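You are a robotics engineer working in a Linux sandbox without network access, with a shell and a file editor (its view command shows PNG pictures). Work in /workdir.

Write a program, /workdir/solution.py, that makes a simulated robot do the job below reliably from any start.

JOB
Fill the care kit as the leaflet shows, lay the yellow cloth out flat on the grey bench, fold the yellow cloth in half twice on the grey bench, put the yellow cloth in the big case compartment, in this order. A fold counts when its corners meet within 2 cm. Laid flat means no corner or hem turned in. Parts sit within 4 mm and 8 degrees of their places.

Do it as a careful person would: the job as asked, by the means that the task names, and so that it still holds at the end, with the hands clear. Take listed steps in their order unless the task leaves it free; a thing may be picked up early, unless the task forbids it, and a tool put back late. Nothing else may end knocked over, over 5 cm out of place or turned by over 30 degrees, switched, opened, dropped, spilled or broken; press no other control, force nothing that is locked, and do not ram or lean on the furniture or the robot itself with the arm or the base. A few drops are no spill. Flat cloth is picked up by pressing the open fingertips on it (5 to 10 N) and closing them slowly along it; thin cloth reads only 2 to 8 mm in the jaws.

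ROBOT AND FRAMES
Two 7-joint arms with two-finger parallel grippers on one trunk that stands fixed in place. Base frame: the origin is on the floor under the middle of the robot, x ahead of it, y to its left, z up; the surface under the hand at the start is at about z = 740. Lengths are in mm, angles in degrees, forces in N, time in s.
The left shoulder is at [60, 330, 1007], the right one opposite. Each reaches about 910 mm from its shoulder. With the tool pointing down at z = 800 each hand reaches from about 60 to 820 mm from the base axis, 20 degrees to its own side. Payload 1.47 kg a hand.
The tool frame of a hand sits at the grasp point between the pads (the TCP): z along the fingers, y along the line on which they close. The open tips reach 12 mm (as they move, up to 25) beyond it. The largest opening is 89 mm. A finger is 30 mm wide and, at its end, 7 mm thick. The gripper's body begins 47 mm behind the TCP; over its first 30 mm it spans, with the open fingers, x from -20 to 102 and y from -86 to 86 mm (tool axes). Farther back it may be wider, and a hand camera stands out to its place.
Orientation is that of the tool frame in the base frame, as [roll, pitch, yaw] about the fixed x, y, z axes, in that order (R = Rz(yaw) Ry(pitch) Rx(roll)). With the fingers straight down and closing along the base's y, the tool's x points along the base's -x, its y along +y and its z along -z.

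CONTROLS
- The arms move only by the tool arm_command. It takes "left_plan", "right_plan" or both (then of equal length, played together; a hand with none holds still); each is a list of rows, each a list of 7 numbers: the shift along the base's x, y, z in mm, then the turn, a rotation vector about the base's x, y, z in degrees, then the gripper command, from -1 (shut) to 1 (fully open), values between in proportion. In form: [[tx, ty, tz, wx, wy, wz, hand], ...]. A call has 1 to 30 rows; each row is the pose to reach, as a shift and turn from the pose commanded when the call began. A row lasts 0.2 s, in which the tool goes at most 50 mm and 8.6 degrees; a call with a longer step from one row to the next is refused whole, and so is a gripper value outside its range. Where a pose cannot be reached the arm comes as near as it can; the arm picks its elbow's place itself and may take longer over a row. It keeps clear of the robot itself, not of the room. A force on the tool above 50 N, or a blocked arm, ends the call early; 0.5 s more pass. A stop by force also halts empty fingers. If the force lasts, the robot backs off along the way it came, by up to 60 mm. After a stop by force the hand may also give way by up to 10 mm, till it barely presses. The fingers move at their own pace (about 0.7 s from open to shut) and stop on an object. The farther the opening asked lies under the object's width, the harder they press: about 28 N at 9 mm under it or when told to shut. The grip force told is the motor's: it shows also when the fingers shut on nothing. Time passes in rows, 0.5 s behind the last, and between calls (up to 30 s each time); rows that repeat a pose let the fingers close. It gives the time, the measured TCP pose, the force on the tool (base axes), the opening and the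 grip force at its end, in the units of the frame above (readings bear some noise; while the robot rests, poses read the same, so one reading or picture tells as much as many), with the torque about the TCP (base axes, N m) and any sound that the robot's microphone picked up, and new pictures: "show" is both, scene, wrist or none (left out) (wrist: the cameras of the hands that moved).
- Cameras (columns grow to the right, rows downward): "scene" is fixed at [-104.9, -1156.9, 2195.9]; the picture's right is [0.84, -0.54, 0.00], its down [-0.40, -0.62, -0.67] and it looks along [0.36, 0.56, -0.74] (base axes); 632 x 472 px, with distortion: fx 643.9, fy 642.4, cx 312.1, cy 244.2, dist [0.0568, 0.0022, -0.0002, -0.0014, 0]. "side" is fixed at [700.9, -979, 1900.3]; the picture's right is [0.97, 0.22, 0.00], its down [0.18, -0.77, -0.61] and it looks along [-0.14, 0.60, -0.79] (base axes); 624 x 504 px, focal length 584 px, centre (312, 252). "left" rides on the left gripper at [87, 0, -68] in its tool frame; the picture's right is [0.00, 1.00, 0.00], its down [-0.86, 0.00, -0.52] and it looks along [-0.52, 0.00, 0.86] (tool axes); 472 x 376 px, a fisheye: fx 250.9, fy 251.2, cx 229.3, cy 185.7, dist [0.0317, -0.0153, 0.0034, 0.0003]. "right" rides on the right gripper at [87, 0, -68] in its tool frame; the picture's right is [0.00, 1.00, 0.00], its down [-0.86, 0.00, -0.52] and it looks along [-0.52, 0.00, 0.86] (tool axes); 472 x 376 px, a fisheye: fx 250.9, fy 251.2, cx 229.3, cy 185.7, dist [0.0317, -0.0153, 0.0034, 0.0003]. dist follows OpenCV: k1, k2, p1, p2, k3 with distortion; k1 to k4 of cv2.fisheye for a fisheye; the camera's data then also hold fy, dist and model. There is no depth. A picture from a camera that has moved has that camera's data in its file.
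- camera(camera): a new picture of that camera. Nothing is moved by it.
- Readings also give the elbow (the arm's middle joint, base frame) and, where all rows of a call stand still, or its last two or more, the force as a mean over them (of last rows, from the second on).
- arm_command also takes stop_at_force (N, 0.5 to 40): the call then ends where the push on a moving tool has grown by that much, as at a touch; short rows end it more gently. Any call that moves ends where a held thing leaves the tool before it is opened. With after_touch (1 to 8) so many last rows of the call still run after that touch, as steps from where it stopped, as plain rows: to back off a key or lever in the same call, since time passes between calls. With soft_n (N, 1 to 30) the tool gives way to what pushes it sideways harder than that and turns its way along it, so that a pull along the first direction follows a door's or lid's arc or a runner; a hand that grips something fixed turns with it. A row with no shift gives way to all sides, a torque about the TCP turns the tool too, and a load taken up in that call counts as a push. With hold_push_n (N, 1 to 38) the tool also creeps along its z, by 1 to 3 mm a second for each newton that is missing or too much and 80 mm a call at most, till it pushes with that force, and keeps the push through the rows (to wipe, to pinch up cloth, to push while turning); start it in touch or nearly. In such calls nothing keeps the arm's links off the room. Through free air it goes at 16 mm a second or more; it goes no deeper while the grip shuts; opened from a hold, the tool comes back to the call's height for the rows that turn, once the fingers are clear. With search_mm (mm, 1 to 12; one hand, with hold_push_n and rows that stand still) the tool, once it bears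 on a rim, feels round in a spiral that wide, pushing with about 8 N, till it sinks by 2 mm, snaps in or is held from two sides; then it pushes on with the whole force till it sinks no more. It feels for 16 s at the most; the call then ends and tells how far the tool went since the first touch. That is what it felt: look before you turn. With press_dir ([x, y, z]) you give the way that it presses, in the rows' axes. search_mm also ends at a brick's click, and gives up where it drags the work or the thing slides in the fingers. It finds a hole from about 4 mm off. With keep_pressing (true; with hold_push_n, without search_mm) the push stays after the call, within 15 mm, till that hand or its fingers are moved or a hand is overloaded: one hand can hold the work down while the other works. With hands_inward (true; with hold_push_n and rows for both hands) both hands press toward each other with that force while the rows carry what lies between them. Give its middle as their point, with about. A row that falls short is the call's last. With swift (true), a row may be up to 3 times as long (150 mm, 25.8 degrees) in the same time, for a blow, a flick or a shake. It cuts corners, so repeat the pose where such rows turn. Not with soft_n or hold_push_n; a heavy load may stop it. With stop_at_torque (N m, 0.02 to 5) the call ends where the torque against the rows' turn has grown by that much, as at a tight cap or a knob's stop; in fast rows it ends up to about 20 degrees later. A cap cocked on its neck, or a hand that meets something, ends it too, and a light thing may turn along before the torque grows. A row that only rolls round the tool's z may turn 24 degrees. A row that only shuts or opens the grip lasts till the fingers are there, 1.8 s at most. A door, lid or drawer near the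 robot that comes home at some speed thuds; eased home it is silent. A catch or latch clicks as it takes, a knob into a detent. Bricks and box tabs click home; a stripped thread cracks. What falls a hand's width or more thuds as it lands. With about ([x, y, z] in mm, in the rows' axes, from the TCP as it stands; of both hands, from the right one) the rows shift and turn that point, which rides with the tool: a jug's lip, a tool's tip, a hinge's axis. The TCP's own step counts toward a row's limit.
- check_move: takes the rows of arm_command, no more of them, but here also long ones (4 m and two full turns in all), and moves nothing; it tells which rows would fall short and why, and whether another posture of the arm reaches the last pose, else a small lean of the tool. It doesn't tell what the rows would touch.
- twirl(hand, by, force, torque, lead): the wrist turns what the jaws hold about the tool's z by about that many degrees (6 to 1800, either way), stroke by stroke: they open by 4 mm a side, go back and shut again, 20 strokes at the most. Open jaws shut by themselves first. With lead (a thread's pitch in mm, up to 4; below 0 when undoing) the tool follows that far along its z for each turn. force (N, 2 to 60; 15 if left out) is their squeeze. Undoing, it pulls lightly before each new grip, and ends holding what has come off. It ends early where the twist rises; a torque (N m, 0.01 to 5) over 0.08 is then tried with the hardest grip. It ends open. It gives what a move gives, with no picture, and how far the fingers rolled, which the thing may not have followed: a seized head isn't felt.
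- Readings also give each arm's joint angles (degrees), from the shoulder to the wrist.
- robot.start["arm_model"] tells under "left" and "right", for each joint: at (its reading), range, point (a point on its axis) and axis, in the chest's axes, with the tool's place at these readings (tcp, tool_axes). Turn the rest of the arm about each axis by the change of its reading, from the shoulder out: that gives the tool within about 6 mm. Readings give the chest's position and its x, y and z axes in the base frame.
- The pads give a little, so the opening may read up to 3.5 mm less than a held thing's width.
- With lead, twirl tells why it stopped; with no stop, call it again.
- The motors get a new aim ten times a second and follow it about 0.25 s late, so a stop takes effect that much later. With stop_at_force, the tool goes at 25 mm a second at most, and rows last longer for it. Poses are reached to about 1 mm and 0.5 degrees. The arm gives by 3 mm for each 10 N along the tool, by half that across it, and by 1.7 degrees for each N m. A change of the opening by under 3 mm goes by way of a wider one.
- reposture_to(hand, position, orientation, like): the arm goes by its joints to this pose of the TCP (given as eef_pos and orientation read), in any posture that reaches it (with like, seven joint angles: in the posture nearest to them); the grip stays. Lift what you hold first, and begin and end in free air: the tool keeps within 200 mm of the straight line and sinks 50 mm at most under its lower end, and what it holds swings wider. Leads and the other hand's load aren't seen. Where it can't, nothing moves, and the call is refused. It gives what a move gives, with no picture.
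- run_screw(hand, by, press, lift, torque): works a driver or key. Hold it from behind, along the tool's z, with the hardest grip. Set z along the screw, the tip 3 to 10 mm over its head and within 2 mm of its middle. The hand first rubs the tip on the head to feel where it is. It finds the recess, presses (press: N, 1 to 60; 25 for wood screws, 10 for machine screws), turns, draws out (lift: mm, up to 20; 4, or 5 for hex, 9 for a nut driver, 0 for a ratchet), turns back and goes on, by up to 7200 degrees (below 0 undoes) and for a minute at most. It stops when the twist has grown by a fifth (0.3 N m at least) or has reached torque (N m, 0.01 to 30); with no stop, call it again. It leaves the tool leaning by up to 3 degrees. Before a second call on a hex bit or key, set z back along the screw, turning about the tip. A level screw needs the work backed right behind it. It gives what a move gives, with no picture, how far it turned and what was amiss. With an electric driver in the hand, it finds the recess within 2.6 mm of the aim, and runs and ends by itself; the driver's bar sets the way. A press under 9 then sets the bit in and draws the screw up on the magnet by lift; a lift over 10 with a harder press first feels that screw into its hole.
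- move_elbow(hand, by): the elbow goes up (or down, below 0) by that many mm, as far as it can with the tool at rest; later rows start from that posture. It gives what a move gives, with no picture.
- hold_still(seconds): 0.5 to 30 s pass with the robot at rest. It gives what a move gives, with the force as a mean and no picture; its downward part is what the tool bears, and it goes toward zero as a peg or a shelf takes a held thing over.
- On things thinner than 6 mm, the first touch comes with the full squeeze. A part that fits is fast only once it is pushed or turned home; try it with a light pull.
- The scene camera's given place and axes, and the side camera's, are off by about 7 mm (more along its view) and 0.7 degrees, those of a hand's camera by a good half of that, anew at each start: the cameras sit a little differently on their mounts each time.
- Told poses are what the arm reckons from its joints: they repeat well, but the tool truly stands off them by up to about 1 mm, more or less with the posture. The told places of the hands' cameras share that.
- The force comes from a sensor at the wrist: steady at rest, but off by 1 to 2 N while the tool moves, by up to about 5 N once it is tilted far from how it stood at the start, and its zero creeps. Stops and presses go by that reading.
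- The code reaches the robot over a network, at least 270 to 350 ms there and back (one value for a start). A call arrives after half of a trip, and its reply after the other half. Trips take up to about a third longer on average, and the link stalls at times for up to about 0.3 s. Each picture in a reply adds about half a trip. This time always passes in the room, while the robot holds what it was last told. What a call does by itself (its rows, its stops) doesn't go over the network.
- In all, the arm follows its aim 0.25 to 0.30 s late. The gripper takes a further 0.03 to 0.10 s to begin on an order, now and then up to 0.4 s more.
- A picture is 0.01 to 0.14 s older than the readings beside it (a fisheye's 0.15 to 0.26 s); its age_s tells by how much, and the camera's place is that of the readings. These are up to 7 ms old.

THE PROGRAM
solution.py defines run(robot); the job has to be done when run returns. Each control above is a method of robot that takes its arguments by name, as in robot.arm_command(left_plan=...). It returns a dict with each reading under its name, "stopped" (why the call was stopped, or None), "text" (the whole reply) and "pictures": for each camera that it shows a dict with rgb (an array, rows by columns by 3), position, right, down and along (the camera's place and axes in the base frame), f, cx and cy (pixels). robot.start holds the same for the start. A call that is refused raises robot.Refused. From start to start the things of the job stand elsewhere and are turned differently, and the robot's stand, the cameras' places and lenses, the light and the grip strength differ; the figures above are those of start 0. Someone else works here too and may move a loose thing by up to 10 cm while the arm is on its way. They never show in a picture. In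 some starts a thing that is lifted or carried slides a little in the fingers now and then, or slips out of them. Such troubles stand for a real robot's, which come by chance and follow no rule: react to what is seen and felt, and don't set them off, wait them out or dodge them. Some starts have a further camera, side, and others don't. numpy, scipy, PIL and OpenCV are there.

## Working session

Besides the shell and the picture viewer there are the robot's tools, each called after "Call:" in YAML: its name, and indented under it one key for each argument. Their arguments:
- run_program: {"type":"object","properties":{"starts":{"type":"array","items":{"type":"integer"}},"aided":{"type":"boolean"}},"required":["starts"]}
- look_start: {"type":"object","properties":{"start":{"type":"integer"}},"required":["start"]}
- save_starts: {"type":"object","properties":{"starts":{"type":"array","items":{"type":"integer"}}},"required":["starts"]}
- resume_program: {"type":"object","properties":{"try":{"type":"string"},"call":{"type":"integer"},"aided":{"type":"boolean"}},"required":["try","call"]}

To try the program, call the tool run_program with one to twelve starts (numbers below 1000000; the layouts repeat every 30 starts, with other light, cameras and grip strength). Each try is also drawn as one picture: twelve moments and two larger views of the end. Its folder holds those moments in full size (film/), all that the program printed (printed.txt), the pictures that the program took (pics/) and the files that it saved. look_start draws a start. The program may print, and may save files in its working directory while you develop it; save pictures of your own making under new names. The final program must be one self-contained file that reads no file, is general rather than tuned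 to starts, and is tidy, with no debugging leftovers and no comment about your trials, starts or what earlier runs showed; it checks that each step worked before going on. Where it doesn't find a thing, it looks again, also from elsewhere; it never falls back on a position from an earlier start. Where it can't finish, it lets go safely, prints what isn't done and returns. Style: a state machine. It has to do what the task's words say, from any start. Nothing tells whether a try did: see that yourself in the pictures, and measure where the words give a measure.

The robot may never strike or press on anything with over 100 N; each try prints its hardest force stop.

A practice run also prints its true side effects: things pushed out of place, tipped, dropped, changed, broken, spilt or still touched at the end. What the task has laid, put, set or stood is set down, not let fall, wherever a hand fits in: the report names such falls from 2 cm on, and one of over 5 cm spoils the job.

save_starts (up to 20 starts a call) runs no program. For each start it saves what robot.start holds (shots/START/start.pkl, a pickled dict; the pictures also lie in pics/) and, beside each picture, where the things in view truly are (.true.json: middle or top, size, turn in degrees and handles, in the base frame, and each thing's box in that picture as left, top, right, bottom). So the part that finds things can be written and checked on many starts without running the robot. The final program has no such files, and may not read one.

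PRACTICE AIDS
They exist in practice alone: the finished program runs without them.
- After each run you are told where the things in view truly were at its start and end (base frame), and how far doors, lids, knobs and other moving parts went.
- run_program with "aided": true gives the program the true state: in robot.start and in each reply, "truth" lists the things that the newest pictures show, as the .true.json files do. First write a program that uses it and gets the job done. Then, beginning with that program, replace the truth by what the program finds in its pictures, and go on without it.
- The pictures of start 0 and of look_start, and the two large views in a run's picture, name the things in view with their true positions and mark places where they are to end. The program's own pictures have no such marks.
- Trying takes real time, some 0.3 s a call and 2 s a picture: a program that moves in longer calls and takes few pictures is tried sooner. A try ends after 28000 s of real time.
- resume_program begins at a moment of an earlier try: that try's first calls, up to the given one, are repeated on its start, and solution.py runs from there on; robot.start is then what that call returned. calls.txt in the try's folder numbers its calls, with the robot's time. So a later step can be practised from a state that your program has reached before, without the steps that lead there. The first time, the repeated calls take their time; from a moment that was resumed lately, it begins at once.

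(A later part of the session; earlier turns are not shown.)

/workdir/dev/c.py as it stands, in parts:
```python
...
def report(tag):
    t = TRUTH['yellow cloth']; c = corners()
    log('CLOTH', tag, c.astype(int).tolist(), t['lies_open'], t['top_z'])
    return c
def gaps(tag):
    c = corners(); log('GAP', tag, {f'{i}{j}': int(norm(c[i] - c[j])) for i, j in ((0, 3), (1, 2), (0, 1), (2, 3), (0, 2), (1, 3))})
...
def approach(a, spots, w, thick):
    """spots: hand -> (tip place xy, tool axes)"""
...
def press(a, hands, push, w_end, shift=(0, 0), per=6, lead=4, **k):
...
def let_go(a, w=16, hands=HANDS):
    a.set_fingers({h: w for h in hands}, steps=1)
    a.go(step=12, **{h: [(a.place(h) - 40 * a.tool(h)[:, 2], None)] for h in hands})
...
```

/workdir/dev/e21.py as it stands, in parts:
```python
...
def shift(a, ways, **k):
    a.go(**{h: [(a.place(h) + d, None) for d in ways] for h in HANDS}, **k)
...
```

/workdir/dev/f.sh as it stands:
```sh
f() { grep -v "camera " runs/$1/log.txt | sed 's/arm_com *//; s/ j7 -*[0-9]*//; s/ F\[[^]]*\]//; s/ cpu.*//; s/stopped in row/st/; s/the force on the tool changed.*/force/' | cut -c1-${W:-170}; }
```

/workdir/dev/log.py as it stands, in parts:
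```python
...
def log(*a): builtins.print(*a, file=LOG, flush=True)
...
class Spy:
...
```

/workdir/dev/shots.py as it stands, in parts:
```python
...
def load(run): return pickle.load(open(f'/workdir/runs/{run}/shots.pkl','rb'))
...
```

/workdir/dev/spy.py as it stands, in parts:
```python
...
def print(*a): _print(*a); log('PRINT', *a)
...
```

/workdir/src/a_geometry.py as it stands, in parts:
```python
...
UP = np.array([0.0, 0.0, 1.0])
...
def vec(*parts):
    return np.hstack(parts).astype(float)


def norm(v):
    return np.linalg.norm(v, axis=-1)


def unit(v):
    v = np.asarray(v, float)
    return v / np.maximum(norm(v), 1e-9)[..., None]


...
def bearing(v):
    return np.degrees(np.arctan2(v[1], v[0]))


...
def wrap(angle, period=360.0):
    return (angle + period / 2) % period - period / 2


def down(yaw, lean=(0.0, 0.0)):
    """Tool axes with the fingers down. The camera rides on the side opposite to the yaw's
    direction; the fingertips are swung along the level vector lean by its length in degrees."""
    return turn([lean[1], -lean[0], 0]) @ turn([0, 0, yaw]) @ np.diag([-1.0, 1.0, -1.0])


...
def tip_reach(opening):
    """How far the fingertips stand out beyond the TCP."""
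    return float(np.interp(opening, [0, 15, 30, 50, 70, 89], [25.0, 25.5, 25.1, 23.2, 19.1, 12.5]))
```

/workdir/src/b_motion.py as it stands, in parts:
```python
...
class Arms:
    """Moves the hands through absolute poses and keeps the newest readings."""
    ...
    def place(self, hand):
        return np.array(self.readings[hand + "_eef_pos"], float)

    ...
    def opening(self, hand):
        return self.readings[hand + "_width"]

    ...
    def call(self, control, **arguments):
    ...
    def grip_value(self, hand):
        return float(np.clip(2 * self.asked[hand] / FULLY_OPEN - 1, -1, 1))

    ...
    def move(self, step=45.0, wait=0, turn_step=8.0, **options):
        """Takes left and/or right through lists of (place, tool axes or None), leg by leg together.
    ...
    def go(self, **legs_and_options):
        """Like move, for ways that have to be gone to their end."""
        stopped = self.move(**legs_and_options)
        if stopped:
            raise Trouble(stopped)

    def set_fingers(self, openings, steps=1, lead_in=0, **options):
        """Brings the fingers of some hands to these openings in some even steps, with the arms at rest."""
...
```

```bash
cd /workdir; . dev/f.sh; W=230 f 037_start9; W=200 f 038_start3
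```

```text
CLOTH before [[341, 150, 741], [343, 153, 744], [351, 171, 745], [357, 170, 741]] 0.27 763.0
GAP before {'03': 25, '12': 19, '01': 4, '23': 7, '02': 23, '13': 22}
OUTLINE 343.0 492.0 1.0 163.5
VARIANT H 0
  #2 [224.5 r8] L [483.5, 261.0, 900.6] y-90 w36.1 R [483.6, -89.4, 900.5] y-162 j7 12 w36.1 F[0.8, 0.3, 0.3] 
  #3 [229.5 r7] L [508.2, 148.2, 864.6] y-90 w36.1 R [502.3, -3.9, 872.9] y90 j7 151 w36.1 F[0.8, -0.3, 0.0]  right hand out of reach, approached as far as the arm can: row 19 (row 19: joint 1 at its end (1 is at the shoulder); sh
TROUBLE the left hand fell short
CLOTH before [[262, 181, 741], [270, 180, 746], [580, 181, 745], [574, 181, 741]] 0.49 750.0
GAP before {'03': 312, '12': 310, '01': 9, '23': 7, '02': 318, '13': 304}
OUTLINE 263.0 578.5 24.0 181.0
VARIANT R 0
  #2 [158.0 r8] L [408.0, 277.5, 899.8] y-90 w88.7 R [408.5, -73.3, 899.4] y-161 j7 9 w88.1 F[0.0, 0.3, 0.2] 
  #3 [162.3 r6] L [406.9, 231.3, 880.3] y-90 w88.7 R [407.7, -27.7, 880.5] y90 j7 128 w88.1 F[0.0, 0.3, 0.5] 
  #4 [164.0 r3] L [408.7, 165.1, 778.0] y-90 w88.7 R [407.7, 39.0, 778.1] y90 j7 123 w88.1 F[0.4, 0.3, -0.3] 
  #5 [165.3 r4] L [407.9, 165.5, 756.1] y-90 w88.7 R [407.0, 38.4, 756.2] y90 j7 121 w88.1 F[0.2, 0.1, 0.1] 
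  #6 [168.6 r26] shot3 L [408.9, 164.9, 765.3] y-90 w46.8 R [408.5, 40.3, 764.7] y90 j7 122 w46.8 F[0.9, 0.8, 4.7] 
CLOTH gathered [[285, 182, 741], [293, 181, 746], [561, 181, 745], [556, 182, 741]] 0.44 771.0
  #7 [170.4 r12] L [408.7, 165.5, 776.2] y-90 w48.5 R [407.3, 39.1, 774.8] y90 j7 122 w48.5 F[-0.6, 0.5, 0.8] st 3 (left hand): the held thing left the tool; the commanded p
WIDTH [48.5, 48.5]
  #8 [172.5 r8] L [406.4, 278.8, 928.6] y-90 w48.5 R [406.9, -74.1, 928.6] y90 j7 130 w48.5 F[0.3, -0.1, -0.2] 
  #9 [177.9 r8] L [408.2, 188.0, 795.7] y180 w70.4 R [408.5, 17.4, 795.9] y-180 j7 6 w70.4 F[0.2, 0.1, 0.1] 
  #10 [180.0 r7] shot5 L [407.7, 162.8, 780.9] y180 w70.4 R [407.4, 41.9, 780.2] y-180 j7 8 w70.4 F[0.2, 0.0, -0.1] 
  #11 [197.6 r83] shot7 L [407.6, 163.0, 780.9] y180 w2.4 R [407.3, 41.8, 780.2] y-180 j7 8 w2.4 F[0.1, 0.3, 0.0] 
WIDTH [2.4, 2.4]
CLOTH gripped [[289, 182, 741], [300, 180, 749], [556, 181, 745], [551, 181, 741]] 0.39 775.0
  #12 [201.0 r26] shot10 L [337.6, 163.7, 945.7] y180 w2.4 R [338.0, 41.6, 944.7] y-180 j7 30 w2.4 F[0.1, 0.3, -0.3] 
CLOTH hang [[273, 165, 815], [267, 170, 841], [395, 171, 777], [378, 154, 776]] 0.16 940.0
GAP hang {'03': 112, '12': 143, '01': 27, '23': 24, '02': 127, '13': 129}
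  #13 [205.8 r38] shot12 L [513.4, 163.1, 771.1] y180 w2.4 R [512.7, 42.0, 770.9] y-180 j7 7 w3.2 F[-0.9, 0.4, 3.1] 
CLOTH laid [[387, 170, 741], [398, 169, 743], [445, 156, 741], [426, 141, 741]] 0.22 776.0
GAP laid {'03': 48, '12': 48, '01': 11, '23': 24, '02': 59, '13': 39}
  #14 [208.5 r19] L [513.4, 163.1, 771.6] y180 w14.5 R [512.9, 42.0, 769.5] y-180 j7 7 w13.9 F[0.2, 0.8, 1.8] 
  #15 [210.2 r12] L [512.4, 185.9, 802.3] y180 w14.5 R [512.5, 18.5, 802.1] y-180 j7 6 w14.5 F[0.1, 0.7, 0.1] 
  #16 [212.4 r11] L [408.4, 278.0, 929.9] y-180 w14.5 R [407.5, -72.4, 930.2] y180 j7 -20 w14.5 F[0.1, 0.6, 0.3] 
  #17 [216.8 r7] L [407.3, 162.5, 1019.9] y-90 w88.7 R [407.6, -197.3, 980.0] y180 j7 -28 w14.5 F[0.1, 0.1, -0.1] 
CLOTH end [[398, 166, 741], [405, 166, 744], [455, 149, 741], [435, 135, 741]] 0.24 776.0
GAP end {'03': 48, '12': 52, '01': 7, '23': 24, '02': 59, '13': 43}
```

```bash
cd /workdir; cat > dev/show.py <<'EOF'
import sys, pickle, numpy as np, cv2
run = sys.argv[1]; S = pickle.load(open(f'/workdir/runs/{run}/shots.pkl', 'rb')); ims = []
for a in sys.argv[2:]:
    s = S[int(a)]; im = np.ascontiguousarray(s['pic']['rgb'][:, :, ::-1]); im = cv2.resize(im, (400, 319), interpolation=cv2.INTER_AREA)
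    cv2.putText(im, f"{a} {s['name']}", (4, 16), 0, 0.55, (0, 0, 255), 2); ims.append(im)
n = min(4, len(ims)); ims += [ims[0] * 0] * (-len(ims) % n)
cv2.imwrite('/workdir/v/a.png', np.vstack([np.hstack(ims[k:k + n]) for k in range(0, len(ims), n)]))
EOF
python3 dev/show.py 038_start3 2 4 5 6 8 9 10 11 12 13 ; python3 -c "
import pickle; S=pickle.load(open('runs/038_start3/shots.pkl','rb')); print([(i,s['name']) for i,s in enumerate(S)])"
```

```text
[(0, 'left'), (1, 'left'), (2, 'right'), (3, 'left'), (4, 'right'), (5, 'left'), (6, 'right'), (7, 'left'), (8, 'scene'), (9, 'right'), (10, 'left'), (11, 'right'), (12, 'left'), (13, 'left')]
```

View /workdir/v/a.png

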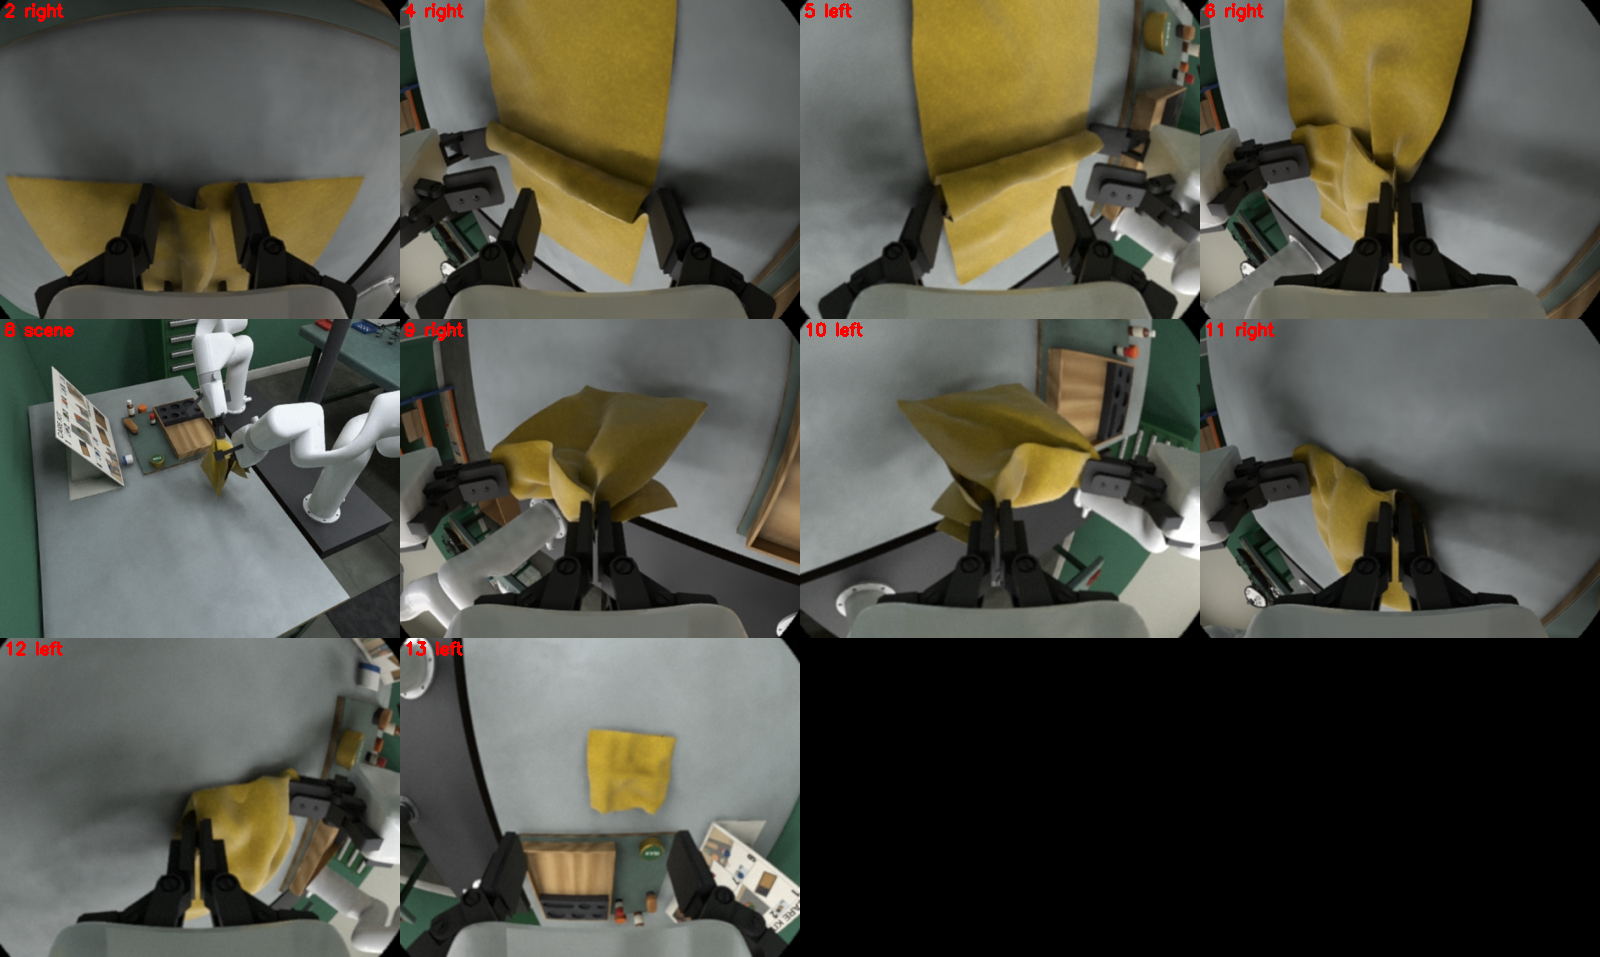

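```bash
cd /workdir; for d in runs/02[0-9]_start* runs/01[0-9]_start* runs/03[0-3]_start*; do [ -f $d/log.txt ] && awk -v d=$d '/GAP fold1/{g1=$0} /VARIANT f2|VARIANT [0-9]/{v=$0; w=""; h=""} /^WIDTH/{w=$0} /^HANG/{h=$0} /GAP fold2/{gsub(/[\x27{}]/,"",$0); gsub(/[\x27{}]/,"",g1); split(g1,q,","); print substr(d,6), substr(v,9), "|", substr(w,7), substr(h,6), "|", substr($0,11), "| f1", q[3], q[4]}' $d/log.txt; done | cut -c1-170
```

```text
022_start19 44 5 20 | [3.3]  | 03: 19, 12: 27, 01: 21, 23: 9, 02: 21, 13: 25 | f1  01: 10  23: 8
022_start20 44 5 40 | [10.9]  | 03: 105, 12: 21, 01: 43, 23: 146, 02: 51, 13: 147 | f1  01: 13  23: 8
022_start3 44 5 20 | [2.0]  | 03: 106, 12: 14, 01: 129, 23: 171, 02: 142, 13: 159 | f1  01: 9  23: 7
022_start5 56 3 20 | [11.2]  | 03: 21, 12: 15, 01: 49, 23: 39, 02: 52, 13: 31 | f1  01: 10  23: 5
024_start3 2 70 0 |   | 03: 52, 12: 18, 01: 43, 23: 10, 02: 59, 13: 12 | f1  
025_start3 2 70 22 |   | 03: 78, 12: 12, 01: 112, 23: 62, 02: 121, 13: 59 | f1  
026_start12 f2 48 3 0 | [2.9, 2.0] [142, 135, 155, 155] | 03: 60, 12: 61, 01: 3, 23: 56, 02: 64, 13: 57 | f1  01: 309  23: 314
026_start15 f2 66 3 (52, 26) | [5.3, 11.6] [125, 107, 125, 133] | 03: 25, 12: 15, 01: 41, 23: 59, 02: 43, 13: 57 | f1  01: 312  23: 312
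026_start19 f2 52 6 0 | [0.0, 2.7] [123, 152, 152, 22] | 03: 125, 12: 177, 01: 94, 23: 208, 02: 84, 13: 44 | f1  01: 278  23: 192
026_start20 f2 52 3 (54, 30) | [1.6, 2.7] [123, 120, 140, 137] | 03: 35, 12: 19, 01: 15, 23: 36, 02: 25, 13: 45 | f1  01: 315  23: 305
026_start24 f2 66 3 (52, 26) | [1.9, 1.9] [133, 133, 110, 121] | 03: 100, 12: 238, 01: 112, 23: 32, 02: 127, 13: 212 | f1  01: 311  23: 308
026_start4 f2 56 3 0 | [3.2, 12.0] [146, 125, 150, 150] | 03: 51, 12: 126, 01: 42, 23: 100, 02: 134, 13: 76 | f1  01: 311  23: 304
026_start5 f2 56 3 0 | [10.8, 3.2] [141, 122, 139, 142] | 03: 7, 12: 17, 01: 36, 23: 35, 02: 30, 13: 43 | f1  01: 314  23: 313
026_start6 f2 48 3 0 | [2.1, 2.1] [155, 155, 136, 139] | 03: 178, 12: 156, 01: 116, 23: 25, 02: 202, 13: 132 | f1  01: 314  23: 305
026_start9 f2 52 3 (54, 30) | [3.1, 3.1] [126, 122, 140, 140] | 03: 25, 12: 19, 01: 4, 23: 7, 02: 23, 13: 22 | f1  01: 312  23: 311
029_start3 0 | [1.5, 1.5] [138, 106, 153, 159] | 03: 40, 12: 32, 01: 34, 23: 6, 02: 34, 13: 36 | f1  
030_start3 1 | [2.0, 2.7] [148, 126, 122, 149] | 03: 34, 12: 28, 01: 23, 23: 46, 02: 49, 13: 32 | f1  
031_start3 2 | [2.0, 2.0] [160, 121, 156, 160] | 03: 32, 12: 18, 01: 92, 23: 43, 02: 75, 13: 60 | f1  
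032_start3 3 | [2.7, 2.4] [146, 118, 139, 145] | 03: 10, 12: 16, 01: 28, 23: 19, 02: 14, 13: 31 | f1  
```

```bash
cd /workdir; for d in runs/026_start*; do echo $d $(grep -B1 "CLOTH fold1" $d/log.txt | grep -o "^  #[0-9]*") $(grep "CLOTH fold1" $d/log.txt | cut -c13-); done; tail -3 runs/026_start9/calls.txt | cut -c1-150
cat > dev/e22.py <<'EOF'
def outline(u, v):
    q = np.array(TRUTH['yellow cloth']['corners'])[:, :2]; pu, pv = np.sort(q @ u), np.sort(q @ v)
    return pu[:2].mean(), pu[2:].mean(), pv[:2].mean(), pv[2:].mean()
def end_fold(a, h, p, q, yaw_r, w0=80, w1=52, w=50, depth=0, tilt=35, tilt2=35, height=115, g=24, show=None):
    S = {'show': show} if show else {}
    u = unit(q - p); span = norm(q - p)
    approach(a, {h: (p + 16 * u, down(yaw_r))}, w0, 2)
    press(a, [h], 3, w1, per=8, **S); report('ripple')
    a.move(step=12, **{h: [(a.place(h) + [0, 0, 25], None)]}); a.go(**{h: [(a.place(h) + [0, 0, 40], None)]})
    yaw = bearing(u) + 90; R = down(yaw, u * tilt); across = R[:, 1] * np.sign(R[2, 1]); a.asked[h] = w; U = vec(u, 0)
    P = vec(p + u * depth, 740 + 7 * np.sin(np.radians(tilt)) + 1) + across * w / 2 - R[:, 2] * tip_reach(w)
    a.go(**{h: [(P - U * 22 + 60 * UP, R), (P - U * 22 + 12 * UP, None)]})
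    a.go(step=8, wait=1, **S, **{h: [(P - U * 18, None), (P, None)]})
    a.set_fingers({h: 0}, **S); log('WIDTH', a.opening(h)); report('gripped')
    tip = a.place(h) + 25 * R[:, 2]; s0 = (tip[:2] - p) @ u; s1 = span - g
    way = []
    for t in np.linspace(0, 180, 13)[1:]:
        f = (1 - np.cos(np.radians(t))) / 2; Rt = down(yaw, u * (tilt - (tilt + tilt2) * t / 180))
        way.append((vec(p + u * (s0 + (s1 - s0) * f), tip[2] + (752 - tip[2]) * f + height * np.sin(np.radians(t))) - 25 * Rt[:, 2], Rt))
    a.go(step=20, **S, **{h: way[:6]}); report('mid')
    a.go(step=15, wait=1, **S, **{h: way[6:]}); report('down'); gaps('down')
    a.set_fingers({h: 10}); a.go(step=10, **{h: [(a.place(h) + U * 35 + UP * 8, None), (a.place(h) + U * 45 + UP * 60, None)]})
def work(robot):
    a = Arms(Spy(robot)); a.call('camera', camera='left'); ex, ey = vec(1, 0), vec(0, 1)
    c = report('before'); gaps('before'); x0, x1, y0, y1 = outline(ex, ey); log('OUTLINE', x0, x1, y0, y1)
    q = np.array(TRUTH['yellow cloth']['corners'])[:, :2]; q = q[np.argsort(q[:, 1])]; p, e = q[:2].mean(0), q[2:].mean(0)
    a.go(right=[(vec(400, -420, 1000), None)])
    end_fold(a, 'left', p, e, 270, show='wrist')
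    a.asked['left'] = 88.8; a.go(left=[(vec(*e, 1000), down(-90))], show='wrist', wait=1); report('end'); gaps('end')
EOF
./mkx e22
```

```text
runs/026_start1
runs/026_start12 #48 [[357, 11, 741], [360, 320, 749], [359, 331, 742], [358, 17, 741]] 0.51 749.0
runs/026_start15 #57 [[404, -89, 741], [410, 223, 744], [410, 230, 741], [405, -82, 741]] 0.52 752.0
runs/026_start16
runs/026_start19 #56 [[387, -64, 741], [266, 187, 741], [518, 123, 741], [334, 70, 759]] 0.46 793.0
runs/026_start20 #57 [[356, 9, 741], [368, 324, 742], [405, 323, 746], [387, 18, 741]] 0.51 757.0
runs/026_start24 #67 [[305, -111, 741], [294, 200, 741], [597, 208, 748], [606, -100, 741]] 0.96 748.0
runs/026_start3
runs/026_start4 #83 [[357, -100, 741], [340, 211, 741], [368, 234, 741], [329, -68, 753]] 0.51 757.0
runs/026_start5 #56 [[340, 10, 744], [343, 324, 742], [339, 330, 741], [341, 17, 742]] 0.51 752.0
runs/026_start6 #48 [[275, -104, 741], [273, 210, 741], [573, 214, 746], [581, -91, 741]] 0.96 747.0
runs/026_start9 #56 [[359, -90, 742], [359, 222, 744], [360, 230, 741], [357, -81, 741]] 0.5 754.0
107 296.4 s arm_command
108 300.8 s arm_command
109 305.7 s arm_command
```

Call:
resume_program:
  try: "026_start5"
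  call: 56
  aided: true

```text
start 5: the program ran to its end; ended at 200 s after 15 calls; force stops 0; side effects: none; picture: runs/039_start5/film.png
truly, at the start (base frame, mm): wax tin middle [540.0, -28.0, 753.0], turned -110.0 degrees; round sponge middle [612.0, -126.0, 762.0], turned 171.0 degrees; oil bottle middle [548.0, -485.0, 778.0], turned 65.0 degrees; grease tub middle [508.0, -368.0, 770.0], turned -171.0 degrees; paint bottle middle [474.0, -457.0, 765.0], turned 141.0 degrees; saddle brush middle [532.0, -237.0, 768.0], turned 177.0 degrees; yellow cloth middle [500.0, 364.0, 757.0], its own corners [[380.0, 367.0, 741.0], [478.0, 355.0, 741.0], [642.0, 427.0, 741.0], [497.0, 283.0, 740.0]], 27% lying open; grey bench top [585.0, -50.0, 740.0], turned -90.0 degrees; big case compartment top [343.0, -187.0, 757.0], turned -90.0 degrees; care kit work board middle [415.0, -250.0, 746.0], turned -90.0 degrees; care kit case middle [343.0, -250.0, 767.0], turned -90.0 degrees; care kit leaflet middle [769.0, -227.0, 873.0], turned -86.0 degrees
truly, at the end (base frame, mm): wax tin middle [539.0, -33.0, 753.0], turned -110.0 degrees; round sponge middle [612.0, -126.0, 762.0], turned 171.0 degrees; oil bottle middle [548.0, -485.0, 778.0], turned 65.0 degrees; grease tub middle [508.0, -368.0, 770.0], turned -171.0 degrees; paint bottle middle [474.0, -457.0, 765.0], turned 141.0 degrees; saddle brush middle [532.0, -237.0, 768.0], turned 177.0 degrees; yellow cloth middle [408.0, 231.0, 746.0], its own corners [[349.0, 327.0, 745.0], [342.0, 320.0, 742.0], [338.0, 327.0, 741.0], [323.0, 153.0, 741.0]], 31% lying open; grey bench top [585.0, -50.0, 740.0], turned -90.0 degrees; big case compartment top [343.0, -187.0, 757.0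], turned -90.0 degrees; care kit case middle [343.0, -250.0, 767.0], turned -90.0 degrees; care kit work board middle [415.0, -250.0, 746.0], turned -90.0 degrees; care kit leaflet middle [769.0, -227.0, 873.0], turned -86.0 degrees
```

```bash
cd /workdir; . dev/f.sh; r=$(ls runs | tail -1); W=200 f $r; python3 dev/show.py $r 1 2 3 4 5 6
```

```text
CLOTH before [[340, 10, 744], [343, 324, 742], [339, 330, 741], [341, 17, 742]] 0.51 752.0
GAP before {'03': 7, '12': 7, '01': 314, '23': 313, '02': 320, '13': 307}
OUTLINE 339.5 495.5 12.5 328.5
  #2 [162.9 r2] R [399.6, -420.4, 999.5] y90 w0.0 
  #3 [165.6 r3] L [417.4, 28.4, 780.9] y-90 w79.9 
  #4 [166.8 r2] L [418.3, 28.8, 759.4] y-90 w79.9 
  #5 [169.8 r12] shot2 L [419.5, 27.6, 764.5] y-90 w50.8 
CLOTH ripple [[358, 8, 748], [342, 320, 742], [338, 327, 741], [358, 14, 745]] 0.49 757.0
  #6 [172.0 r7] L [418.6, 28.7, 787.7] y-90 w52.6 
  #7 [173.2 r1] L [418.5, 28.8, 827.9] y-90 w52.6 
  #8 [178.4 r5] L [418.0, -3.4, 790.7] y-180 w50.0 
  #9 [180.5 r7] shot3 L [417.8, 19.9, 778.7] y-180 w50.0 
  #10 [182.3 r10] shot4 L [417.7, 19.8, 778.7] y-180 w1.4 
WIDTH 1.4
CLOTH gripped [[344, 14, 755], [342, 320, 743], [338, 327, 741], [346, 16, 744]] 0.51 767.0
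  #11 [185.7 r19] shot5 L [417.8, 169.8, 894.6] y180 w1.4 
CLOTH mid [[342, 181, 876], [342, 320, 742], [338, 327, 741], [326, 125, 741]] 0.39 880.0
  #12 [190.7 r27] shot6 L [417.1, 318.3, 773.3] y-180 w1.4 
CLOTH down [[350, 327, 748], [342, 320, 743], [338, 327, 741], [323, 153, 741]] 0.31 783.0
GAP down {'03': 176, '12': 8, '01': 11, '23': 174, '02': 13, '13': 168}
  #13 [192.5 r8] L [417.0, 318.5, 773.2] y-180 w9.7 
  #14 [195.3 r8] L [416.7, 363.7, 832.7] y-180 w9.7 
  #15 [199.6 r6] shot7 L [417.2, 328.8, 1000.4] y-90 w88.9 
CLOTH end [[349, 327, 745], [342, 320, 742], [338, 327, 741], [323, 153, 741]] 0.31 783.0
GAP end {'03': 175, '12': 8, '01': 10, '23': 174, '02': 11, '13': 168}
```

View /workdir/v/a.png

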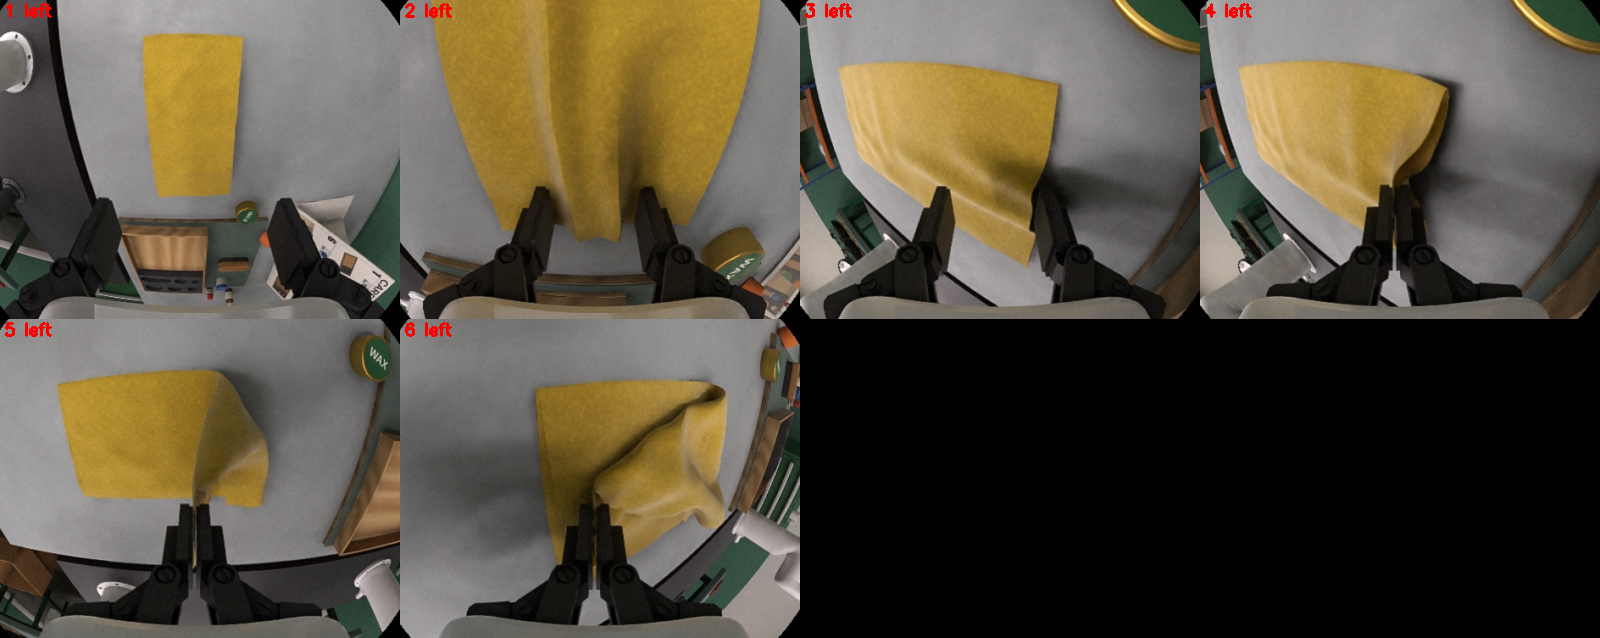

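```bash
cd /workdir; cat > dev/e23.py <<'EOF'
def outline(u, v):
    q = np.array(TRUTH['yellow cloth']['corners'])[:, :2]; pu, pv = np.sort(q @ u), np.sort(q @ v)
    return pu[:2].mean(), pu[2:].mean(), pv[:2].mean(), pv[2:].mean()
def ripple(a, h, p, u, ws, yaw, show=None):
    approach(a, {h: (p + 16 * u, down(yaw))}, ws[0], 2)
    for k, w in enumerate(ws[1:]): press(a, [h], 3, w, per=8, lead=4 if k == 0 else 1)
    a.move(step=12, **{h: [(a.place(h) + [0, 0, 25], None)]}); a.go(**{h: [(a.place(h) + vec(-u * 10, 15), None)]}, wait=1, show=show or 'none'); report('ripple')
def under(a, h, p, u, w, depth, tilt, show=None):
    yaw = bearing(u) + 90; R = down(yaw, u * tilt); across = R[:, 1] * np.sign(R[2, 1]); a.asked[h] = w; U = vec(u, 0)
    P = vec(p + u * depth, 740 + 7 * np.sin(np.radians(tilt)) + 0.5) + across * w / 2 - R[:, 2] * tip_reach(w)
    a.go(**{h: [(P - U * 22 + 60 * UP, R), (P - U * 22 + 12 * UP, None)]})
    a.go(step=8, wait=1, **{h: [(P - U * 18, None), (P, None)]})
    a.set_fingers({h: 0}, show=show or 'none'); log('WIDTH', a.opening(h)); report('gripped')
def work(robot):
    a = Arms(Spy(robot)); a.call('camera', camera='left'); ex, ey = vec(1, 0), vec(0, 1)
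    a.go(right=[(vec(400, -420, 1000), None)]); h = 'left'
    for ws, w, depth, tilt in [((88, 48), 64, 2, 35), ((88, 28, 56), 64, 2, 35), ((70, 30, 46), 60, 4, 35), ((70, 42), 56, 6, 35), ((56, 36), 50, 6, 35), ((88, 36, 66), 56, 6, 30)]:
        log('VARIANT', ws, w, depth, tilt); report('before'); gaps('before')
        q = np.array(TRUTH['yellow cloth']['corners'])[:, :2]; q = q[np.argsort(q[:, 1])]; p, e = q[:2].mean(0), q[2:].mean(0); u = unit(e - p)
        ripple(a, h, p, u, ws, 90, 'wrist'); under(a, h, p, u, w, depth, tilt, 'wrist')
        a.go(step=15, **{h: [(a.place(h) + vec(-u * 6, 25), None), (a.place(h) + vec(-u * 16, -6), None)]})
        a.set_fingers({h: 12}); a.go(step=15, **{h: [(a.place(h) + vec(-u * 35, 10), None), (a.place(h) + vec(-u * 35, 60), down(90))]})
        approach(a, {h: (p + 12 * u, down(90))}, 50, 6); press(a, [h], 3, 80, per=10); a.move(step=20, show='wrist', wait=1, **{h: [(a.place(h) + [0, 0, 100], None)]})
EOF
./mkx e23
```

```text
(no output)
```

Call:
resume_program:
  try: "026_start5"
  call: 56
  aided: true

```text
start 5: the program ran to its end; ended at 383 s after 96 calls; force stops 0; side effects: none; picture: runs/040_start5/film.png
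truly, at the start (base frame, mm): wax tin middle [540.0, -28.0, 753.0], turned -110.0 degrees; round sponge middle [612.0, -126.0, 762.0], turned 171.0 degrees; oil bottle middle [548.0, -485.0, 778.0], turned 65.0 degrees; grease tub middle [508.0, -368.0, 770.0], turned -171.0 degrees; paint bottle middle [474.0, -457.0, 765.0], turned 141.0 degrees; saddle brush middle [532.0, -237.0, 768.0], turned 177.0 degrees; yellow cloth middle [500.0, 364.0, 757.0], its own corners [[380.0, 367.0, 741.0], [478.0, 355.0, 741.0], [642.0, 427.0, 741.0], [497.0, 283.0, 740.0]], 27% lying open; grey bench top [585.0, -50.0, 740.0], turned -90.0 degrees; big case compartment top [343.0, -187.0, 757.0], turned -90.0 degrees; care kit work board middle [415.0, -250.0, 746.0], turned -90.0 degrees; care kit case middle [343.0, -250.0, 767.0], turned -90.0 degrees; care kit leaflet middle [769.0, -227.0, 873.0], turned -86.0 degrees
truly, at the end (base frame, mm): wax tin middle [539.0, -33.0, 753.0], turned -110.0 degrees; round sponge middle [612.0, -126.0, 762.0], turned 171.0 degrees; oil bottle middle [548.0, -485.0, 778.0], turned 65.0 degrees; grease tub middle [508.0, -368.0, 770.0], turned -171.0 degrees; paint bottle middle [474.0, -457.0, 765.0], turned 141.0 degrees; saddle brush middle [532.0, -237.0, 768.0], turned 177.0 degrees; yellow cloth middle [436.0, 132.0, 743.0], its own corners [[413.0, -36.0, 742.0], [347.0, 271.0, 743.0], [343.0, 282.0, 741.0], [406.0, -26.0, 743.0]], 47% lying open; grey bench top [585.0, -50.0, 740.0], turned -90.0 degrees; big case compartment top [343.0, -222.0, 757.0], turned -94.0 degrees; care kit case middle [339.0, -285.0, 767.0], turned -94.0 degrees; care kit work board middle [415.0, -250.0, 746.0], turned -90.0 degrees; care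 kit leaflet middle [769.0, -227.0, 873.0], turned -86.0 degrees
```

```bash
cd /workdir; . dev/f.sh; r=$(ls runs | tail -1); W=120 f $r | grep -v "^  #"; python3 dev/show.py $r 2 3 5 6 8 9 11 12 14 15 17 18
```

```text
VARIANT (88, 48) 64 2 35
CLOTH before [[340, 10, 744], [343, 324, 742], [339, 330, 741], [341, 17, 742]] 0.51 752.0
GAP before {'03': 7, '12': 7, '01': 314, '23': 313, '02': 320, '13': 307}
CLOTH ripple [[354, 6, 744], [342, 319, 742], [338, 325, 741], [354, 14, 743]] 0.5 760.0
WIDTH 1.4
CLOTH gripped [[365, 11, 755], [342, 319, 742], [338, 325, 741], [359, 14, 744]] 0.49 772.0
VARIANT (88, 28, 56) 64 2 35
CLOTH before [[357, 4, 743], [342, 318, 742], [338, 325, 741], [352, 12, 744]] 0.51 748.0
GAP before {'03': 9, '12': 8, '01': 314, '23': 313, '02': 321, '13': 306}
CLOTH ripple [[376, 2, 744], [341, 310, 742], [337, 318, 741], [370, 10, 744]] 0.47 766.0
WIDTH 2.5
CLOTH gripped [[378, 27, 772], [341, 311, 743], [337, 318, 741], [375, 11, 744]] 0.47 774.0
VARIANT (70, 30, 46) 60 4 35
CLOTH before [[376, -5, 743], [342, 308, 743], [338, 316, 741], [369, 4, 744]] 0.48 758.0
GAP before {'03': 11, '12': 9, '01': 314, '23': 313, '02': 323, '13': 305}
CLOTH ripple [[388, -6, 743], [342, 303, 742], [338, 313, 741], [381, 4, 744]] 0.46 761.0
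WIDTH 2.2
CLOTH gripped [[404, 9, 762], [342, 303, 743], [338, 313, 741], [389, 5, 745]] 0.45 769.0
VARIANT (70, 42) 56 6 35
CLOTH before [[382, -10, 749], [343, 301, 742], [339, 310, 741], [369, -2, 744]] 0.49 762.0
GAP before {'03': 16, '12': 9, '01': 313, '23': 313, '02': 322, '13': 304}
CLOTH ripple [[394, -12, 748], [343, 298, 742], [338, 307, 741], [383, -4, 744]] 0.47 763.0
WIDTH 2.5
CLOTH gripped [[396, 17, 767], [343, 298, 743], [339, 307, 741], [391, 2, 745]] 0.46 773.0
VARIANT (56, 36) 50 6 35
CLOTH before [[392, -22, 748], [346, 290, 743], [342, 299, 741], [387, -13, 745]] 0.48 757.0
GAP before {'03': 10, '12': 10, '01': 315, '23': 315, '02': 324, '13': 305}
CLOTH ripple [[402, -23, 747], [346, 286, 743], [342, 296, 741], [388, -14, 745]] 0.46 762.0
WIDTH 2.2
CLOTH gripped [[406, -4, 763], [346, 286, 743], [342, 296, 741], [390, -12, 746]] 0.46 766.0
VARIANT (88, 36, 66) 56 6 30
CLOTH before [[398, -26, 743], [346, 284, 743], [342, 295, 741], [382, -18, 745]] 0.49 758.0
GAP before {'03': 18, '12': 11, '01': 314, '23': 315, '02': 325, '13': 304}
CLOTH ripple [[416, -29, 743], [346, 276, 742], [342, 287, 741], [399, -19, 745]] 0.44 767.0
WIDTH 2.5
CLOTH gripped [[413, 3, 761], [346, 277, 743], [341, 287, 741], [410, -11, 750]] 0.45 772.0
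```

View /workdir/v/a.png

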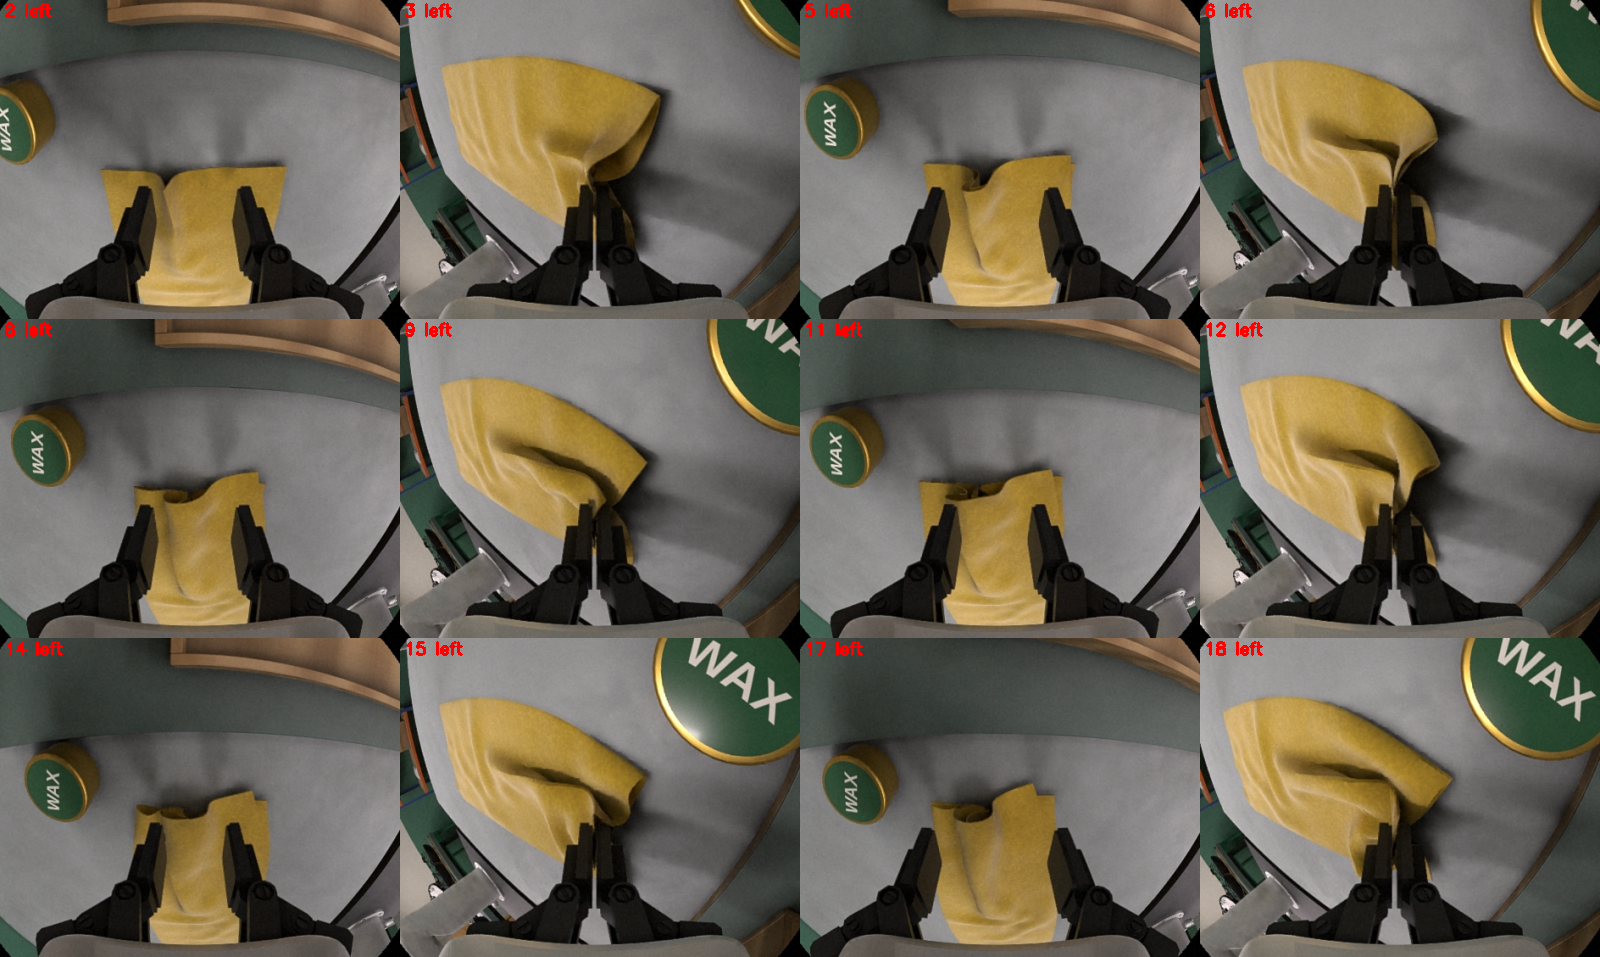

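```bash
cd /workdir; python3 - <<'EOF'
import pickle,json,glob
for i in (0,5,9,20):
    f=glob.glob(f'shots/{i}/pics/*scene*.true.json')
    T=json.load(open(f[0])); T=T if isinstance(T,list) else T.get('things',T)
    for t in T:
        if 'bench' in t['name'] or 'kit case' in t['name']: print(i,t)
EOF
cat > dev/e24.py <<'EOF'
def quad(): return np.array(TRUTH['yellow cloth']['corners'])[:, :2]
def slide(a, h, p, yaw, w, thick, shift, spin=0, push=4, per=15):
    approach(a, {h: (p, down(yaw))}, w, thick); n = int(min(max(norm(shift) / per, abs(spin) / 6, 2), 24)); g = a.grip_value(h)
    a.call('arm_command', hold_push_n=push, **{h + '_plan': [[0] * 6 + [g]] * 4 + [[float(shift[0] * f), float(shift[1] * f), 0, 0, 0, float(spin * f), g] for f in [*np.arange(1, n + 1) / n, 1]]})
    a.move(step=15, **{h: [(a.place(h) + [0, 0, 45], None)]})
def peek(a, p, tag):
    a.asked['left'] = 88.8; a.go(left=[(vec(a.place('left')[:2], max(a.place('left')[2], 860)), None), (vec(p[0], p[1] + 40, 1000), down(-90))], show='wrist', wait=1); c = report(tag); gaps(tag); return c
def scoop(a, h, R, way, w, show='none'):
    """way: places of the lower fingertip's inner edge; shuts with that edge at rest"""
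    across = R[:, 1] * np.sign(R[2, 1]); a.asked[h] = w
    tcp = lambda e, w: vec(e) + across * w / 2 - R[:, 2] * tip_reach(w)
    a.go(**{h: [(tcp(e, w), R) for e in way[:2]]})
    a.go(step=14, wait=1, show=show, **{h: [(tcp(e, w), R) for e in way[2:]]})
    ws = np.linspace(w, 0, int(w / 10) + 1)[1:]; a.asked[h] = 0
    a.call('arm_command', show=show, **{h + '_plan': [[*map(float, tcp(way[-1], x) - a.place(h)), 0, 0, 0, 2 * x / 88.8 - 1] for x in [*ws, 0, 0, 0]]})
    log('WIDTH', a.opening(h))
def edge_fold(a, ye, tilt=55, tilt2=38, height=115, over=30, show='none', land=752):
    h = 'left'; q = quad(); q = q[np.argsort(q[:, 1])]; e, p = q[:2].mean(0), q[2:].mean(0); span = norm(p - e); u = unit(e - p)
    slide(a, h, p + 52 * u, 270, 80, 2, vec(0, ye + over - p[1]), wrap(-90 - bearing(u)))
    peek(a, vec(p[0], ye - 120), 'at edge')
    q = quad(); q = q[np.argsort(q[:, 1])]; e, p = q[:2].mean(0), q[2:].mean(0); u = vec(0, -1); g = span - (ye - e[1]) - 4; log('G', g, span)
    x = p[0]; R = down(180, u * tilt)
    scoop(a, h, R, [(x, ye + 75, 830), (x, ye + 75, 720), (x, ye + 60, 697), (x, ye + 4, 697), (x, ye + 4, 740)], 80, show); report('gripped')
    tip = a.place(h) + 25 * R[:, 2]; end = vec(e - u * g, land); way = []
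    for t in np.linspace(0, 180, 13)[1:]:
        f = (1 - np.cos(np.radians(t))) / 2; Rt = down(180, u * (tilt - (tilt + tilt2) * t / 180))
        way.append((tip + (end - tip) * f + UP * height * np.sin(np.radians(t)) - 25 * Rt[:, 2], Rt))
    a.go(step=22, show=show, **{h: way[:6]}); report('mid')
    a.go(step=15, wait=1, show=show, **{h: way[6:]}); report('down'); gaps('down'); U = vec(u, 0)
    a.set_fingers({h: 10}); a.go(step=10, **{h: [(a.place(h) + U * 35 + UP * 8, None), (a.place(h) + U * 45 + UP * 60, None)]})
    return peek(a, e - u * 78, 'fold2')
def to_case(a, cx, cy, show='none', w=40, depth=6):
    q = quad(); m = q.mean(0); q = q[np.argsort(q[:, 0])]; n = unit(q[2:].mean(0) - q[:2].mean(0))
    slide(a, 'left', m + vec(12, -12), 270, 70, 5, vec(cx + 20, cy + 370) - m, wrap(-90 - bearing(n)))
    peek(a, vec(cx + 20, cy + 370), 'back'); a.go(left=[(vec(cx + 60, cy + 560, 1020), None)])
    q = quad(); q = q[np.argsort(q[:, 1])]; x, y = q[:2].mean(0); R = down(180, vec(0, 35))
    scoop(a, 'right', R, [(x, y - 20, 900), (x, y - 20, 770), (x, y - 16, 745), (x, y + depth + 6, 745), (x, y + depth + 10, 748)], w, show)
    def go(*tips, **k): a.go(step=14, right=[(vec(t) - 25 * R[:, 2], None) for t in tips], **k)
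    go((cx, cy + 270, 770), (cx, cy + 200, 815), (cx, cy + 150, 822), (cx, cy + 60, 810), (cx, cy + 8, 800), (cx, cy + 4, 772), wait=1, show=show); report('in')
    let_go(a, 14, ['right'])
    a.go(right=[(vec(cx, cy + 23, 950), down(90))], wait=1, show='wrist'); report('case'); gaps('case')
def work(robot):
    a = Arms(Spy(robot)); a.call('camera', camera='left'); report('before'); gaps('before')
    cx, cy = 343, -250
    a.go(right=[(vec(400, -300, 1000), None)])
    edge_fold(a, cy + 845, show='wrist'); to_case(a, cx, cy, 'wrist')
EOF
./mkx e24
```

```text
0 {'name': 'grey bench', 'top': [585.0, -200.0, 740.0], 'size': [1290.0, 790.0], 'yaw': -90.0}
0 {'name': 'care kit case', 'centre': [343.0, -400.0, 767.0], 'size': [342.0, 212.0, 30.0], 'yaw': -90.0, 'tilt': 0, 'foot_top_z': [752.0, 782.0], 'box': [241, 289, 372, 433]}
5 {'name': 'grey bench', 'top': [585.0, -50.0, 740.0], 'size': [1290.0, 790.0], 'yaw': -90.0}
5 {'name': 'care kit case', 'centre': [343.0, -250.0, 767.0], 'size': [342.0, 212.0, 30.0], 'yaw': -90.0, 'tilt': 0, 'foot_top_z': [752.0, 782.0], 'box': [177, 217, 336, 374]}
9 {'name': 'grey bench', 'top': [635.0, -150.0, 740.0], 'size': [1290.0, 790.0], 'yaw': -90.0}
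9 {'name': 'care kit case', 'centre': [393.0, -350.0, 767.0], 'size': [342.0, 212.0, 30.0], 'yaw': -90.0, 'tilt': 0, 'foot_top_z': [752.0, 782.0], 'box': [183, 247, 365, 418]}
20 {'name': 'grey bench', 'top': [635.0, -50.0, 740.0], 'size': [1290.0, 790.0], 'yaw': -90.0}
20 {'name': 'care kit case', 'centre': [393.0, -250.0, 767.0], 'size': [342.0, 212.0, 30.0], 'yaw': -90.0, 'tilt': 0, 'foot_top_z': [752.0, 782.0], 'box': [328, 196, 452, 294]}
```

Call:
resume_program:
  try: "026_start5"
  call: 56
  aided: true

```text
start 5: the program ran to its end; ended at 245 s after 28 calls; force stops 0; side effects: none; picture: runs/041_start5/film.png
truly, at the start (base frame, mm): wax tin middle [540.0, -28.0, 753.0], turned -110.0 degrees; round sponge middle [612.0, -126.0, 762.0], turned 171.0 degrees; oil bottle middle [548.0, -485.0, 778.0], turned 65.0 degrees; grease tub middle [508.0, -368.0, 770.0], turned -171.0 degrees; paint bottle middle [474.0, -457.0, 765.0], turned 141.0 degrees; saddle brush middle [532.0, -237.0, 768.0], turned 177.0 degrees; yellow cloth middle [500.0, 364.0, 757.0], its own corners [[380.0, 367.0, 741.0], [478.0, 355.0, 741.0], [642.0, 427.0, 741.0], [497.0, 283.0, 740.0]], 27% lying open; grey bench top [585.0, -50.0, 740.0], turned -90.0 degrees; big case compartment top [343.0, -187.0, 757.0], turned -90.0 degrees; care kit work board middle [415.0, -250.0, 746.0], turned -90.0 degrees; care kit case middle [343.0, -250.0, 767.0], turned -90.0 degrees; care kit leaflet middle [769.0, -227.0, 873.0], turned -86.0 degrees
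truly, at the end (base frame, mm): wax tin middle [539.0, -33.0, 753.0], turned -110.0 degrees; round sponge middle [612.0, -126.0, 762.0], turned 171.0 degrees; oil bottle middle [548.0, -485.0, 778.0], turned 65.0 degrees; grease tub middle [508.0, -368.0, 770.0], turned -171.0 degrees; paint bottle middle [474.0, -457.0, 765.0], turned 141.0 degrees; saddle brush middle [532.0, -237.0, 768.0], turned 177.0 degrees; yellow cloth middle [355.0, -155.0, 765.0], its own corners [[374.0, -45.0, 742.0], [266.0, -118.0, 760.0], [261.0, -122.0, 764.0], [379.0, -47.0, 741.0]], 31% lying open; grey bench top [585.0, -50.0, 740.0], turned -90.0 degrees; big case compartment top [343.0, -187.0, 757.0], turned -90.0 degrees; care kit case middle [343.0, -250.0, 767.0], turned -90.0 degrees; care kit work board middle [415.0, -250.0, 746.0], turned -90.0 degrees; care kit leaflet middle [769.0, -227.0, 873.0], turned -86.0 degrees
```

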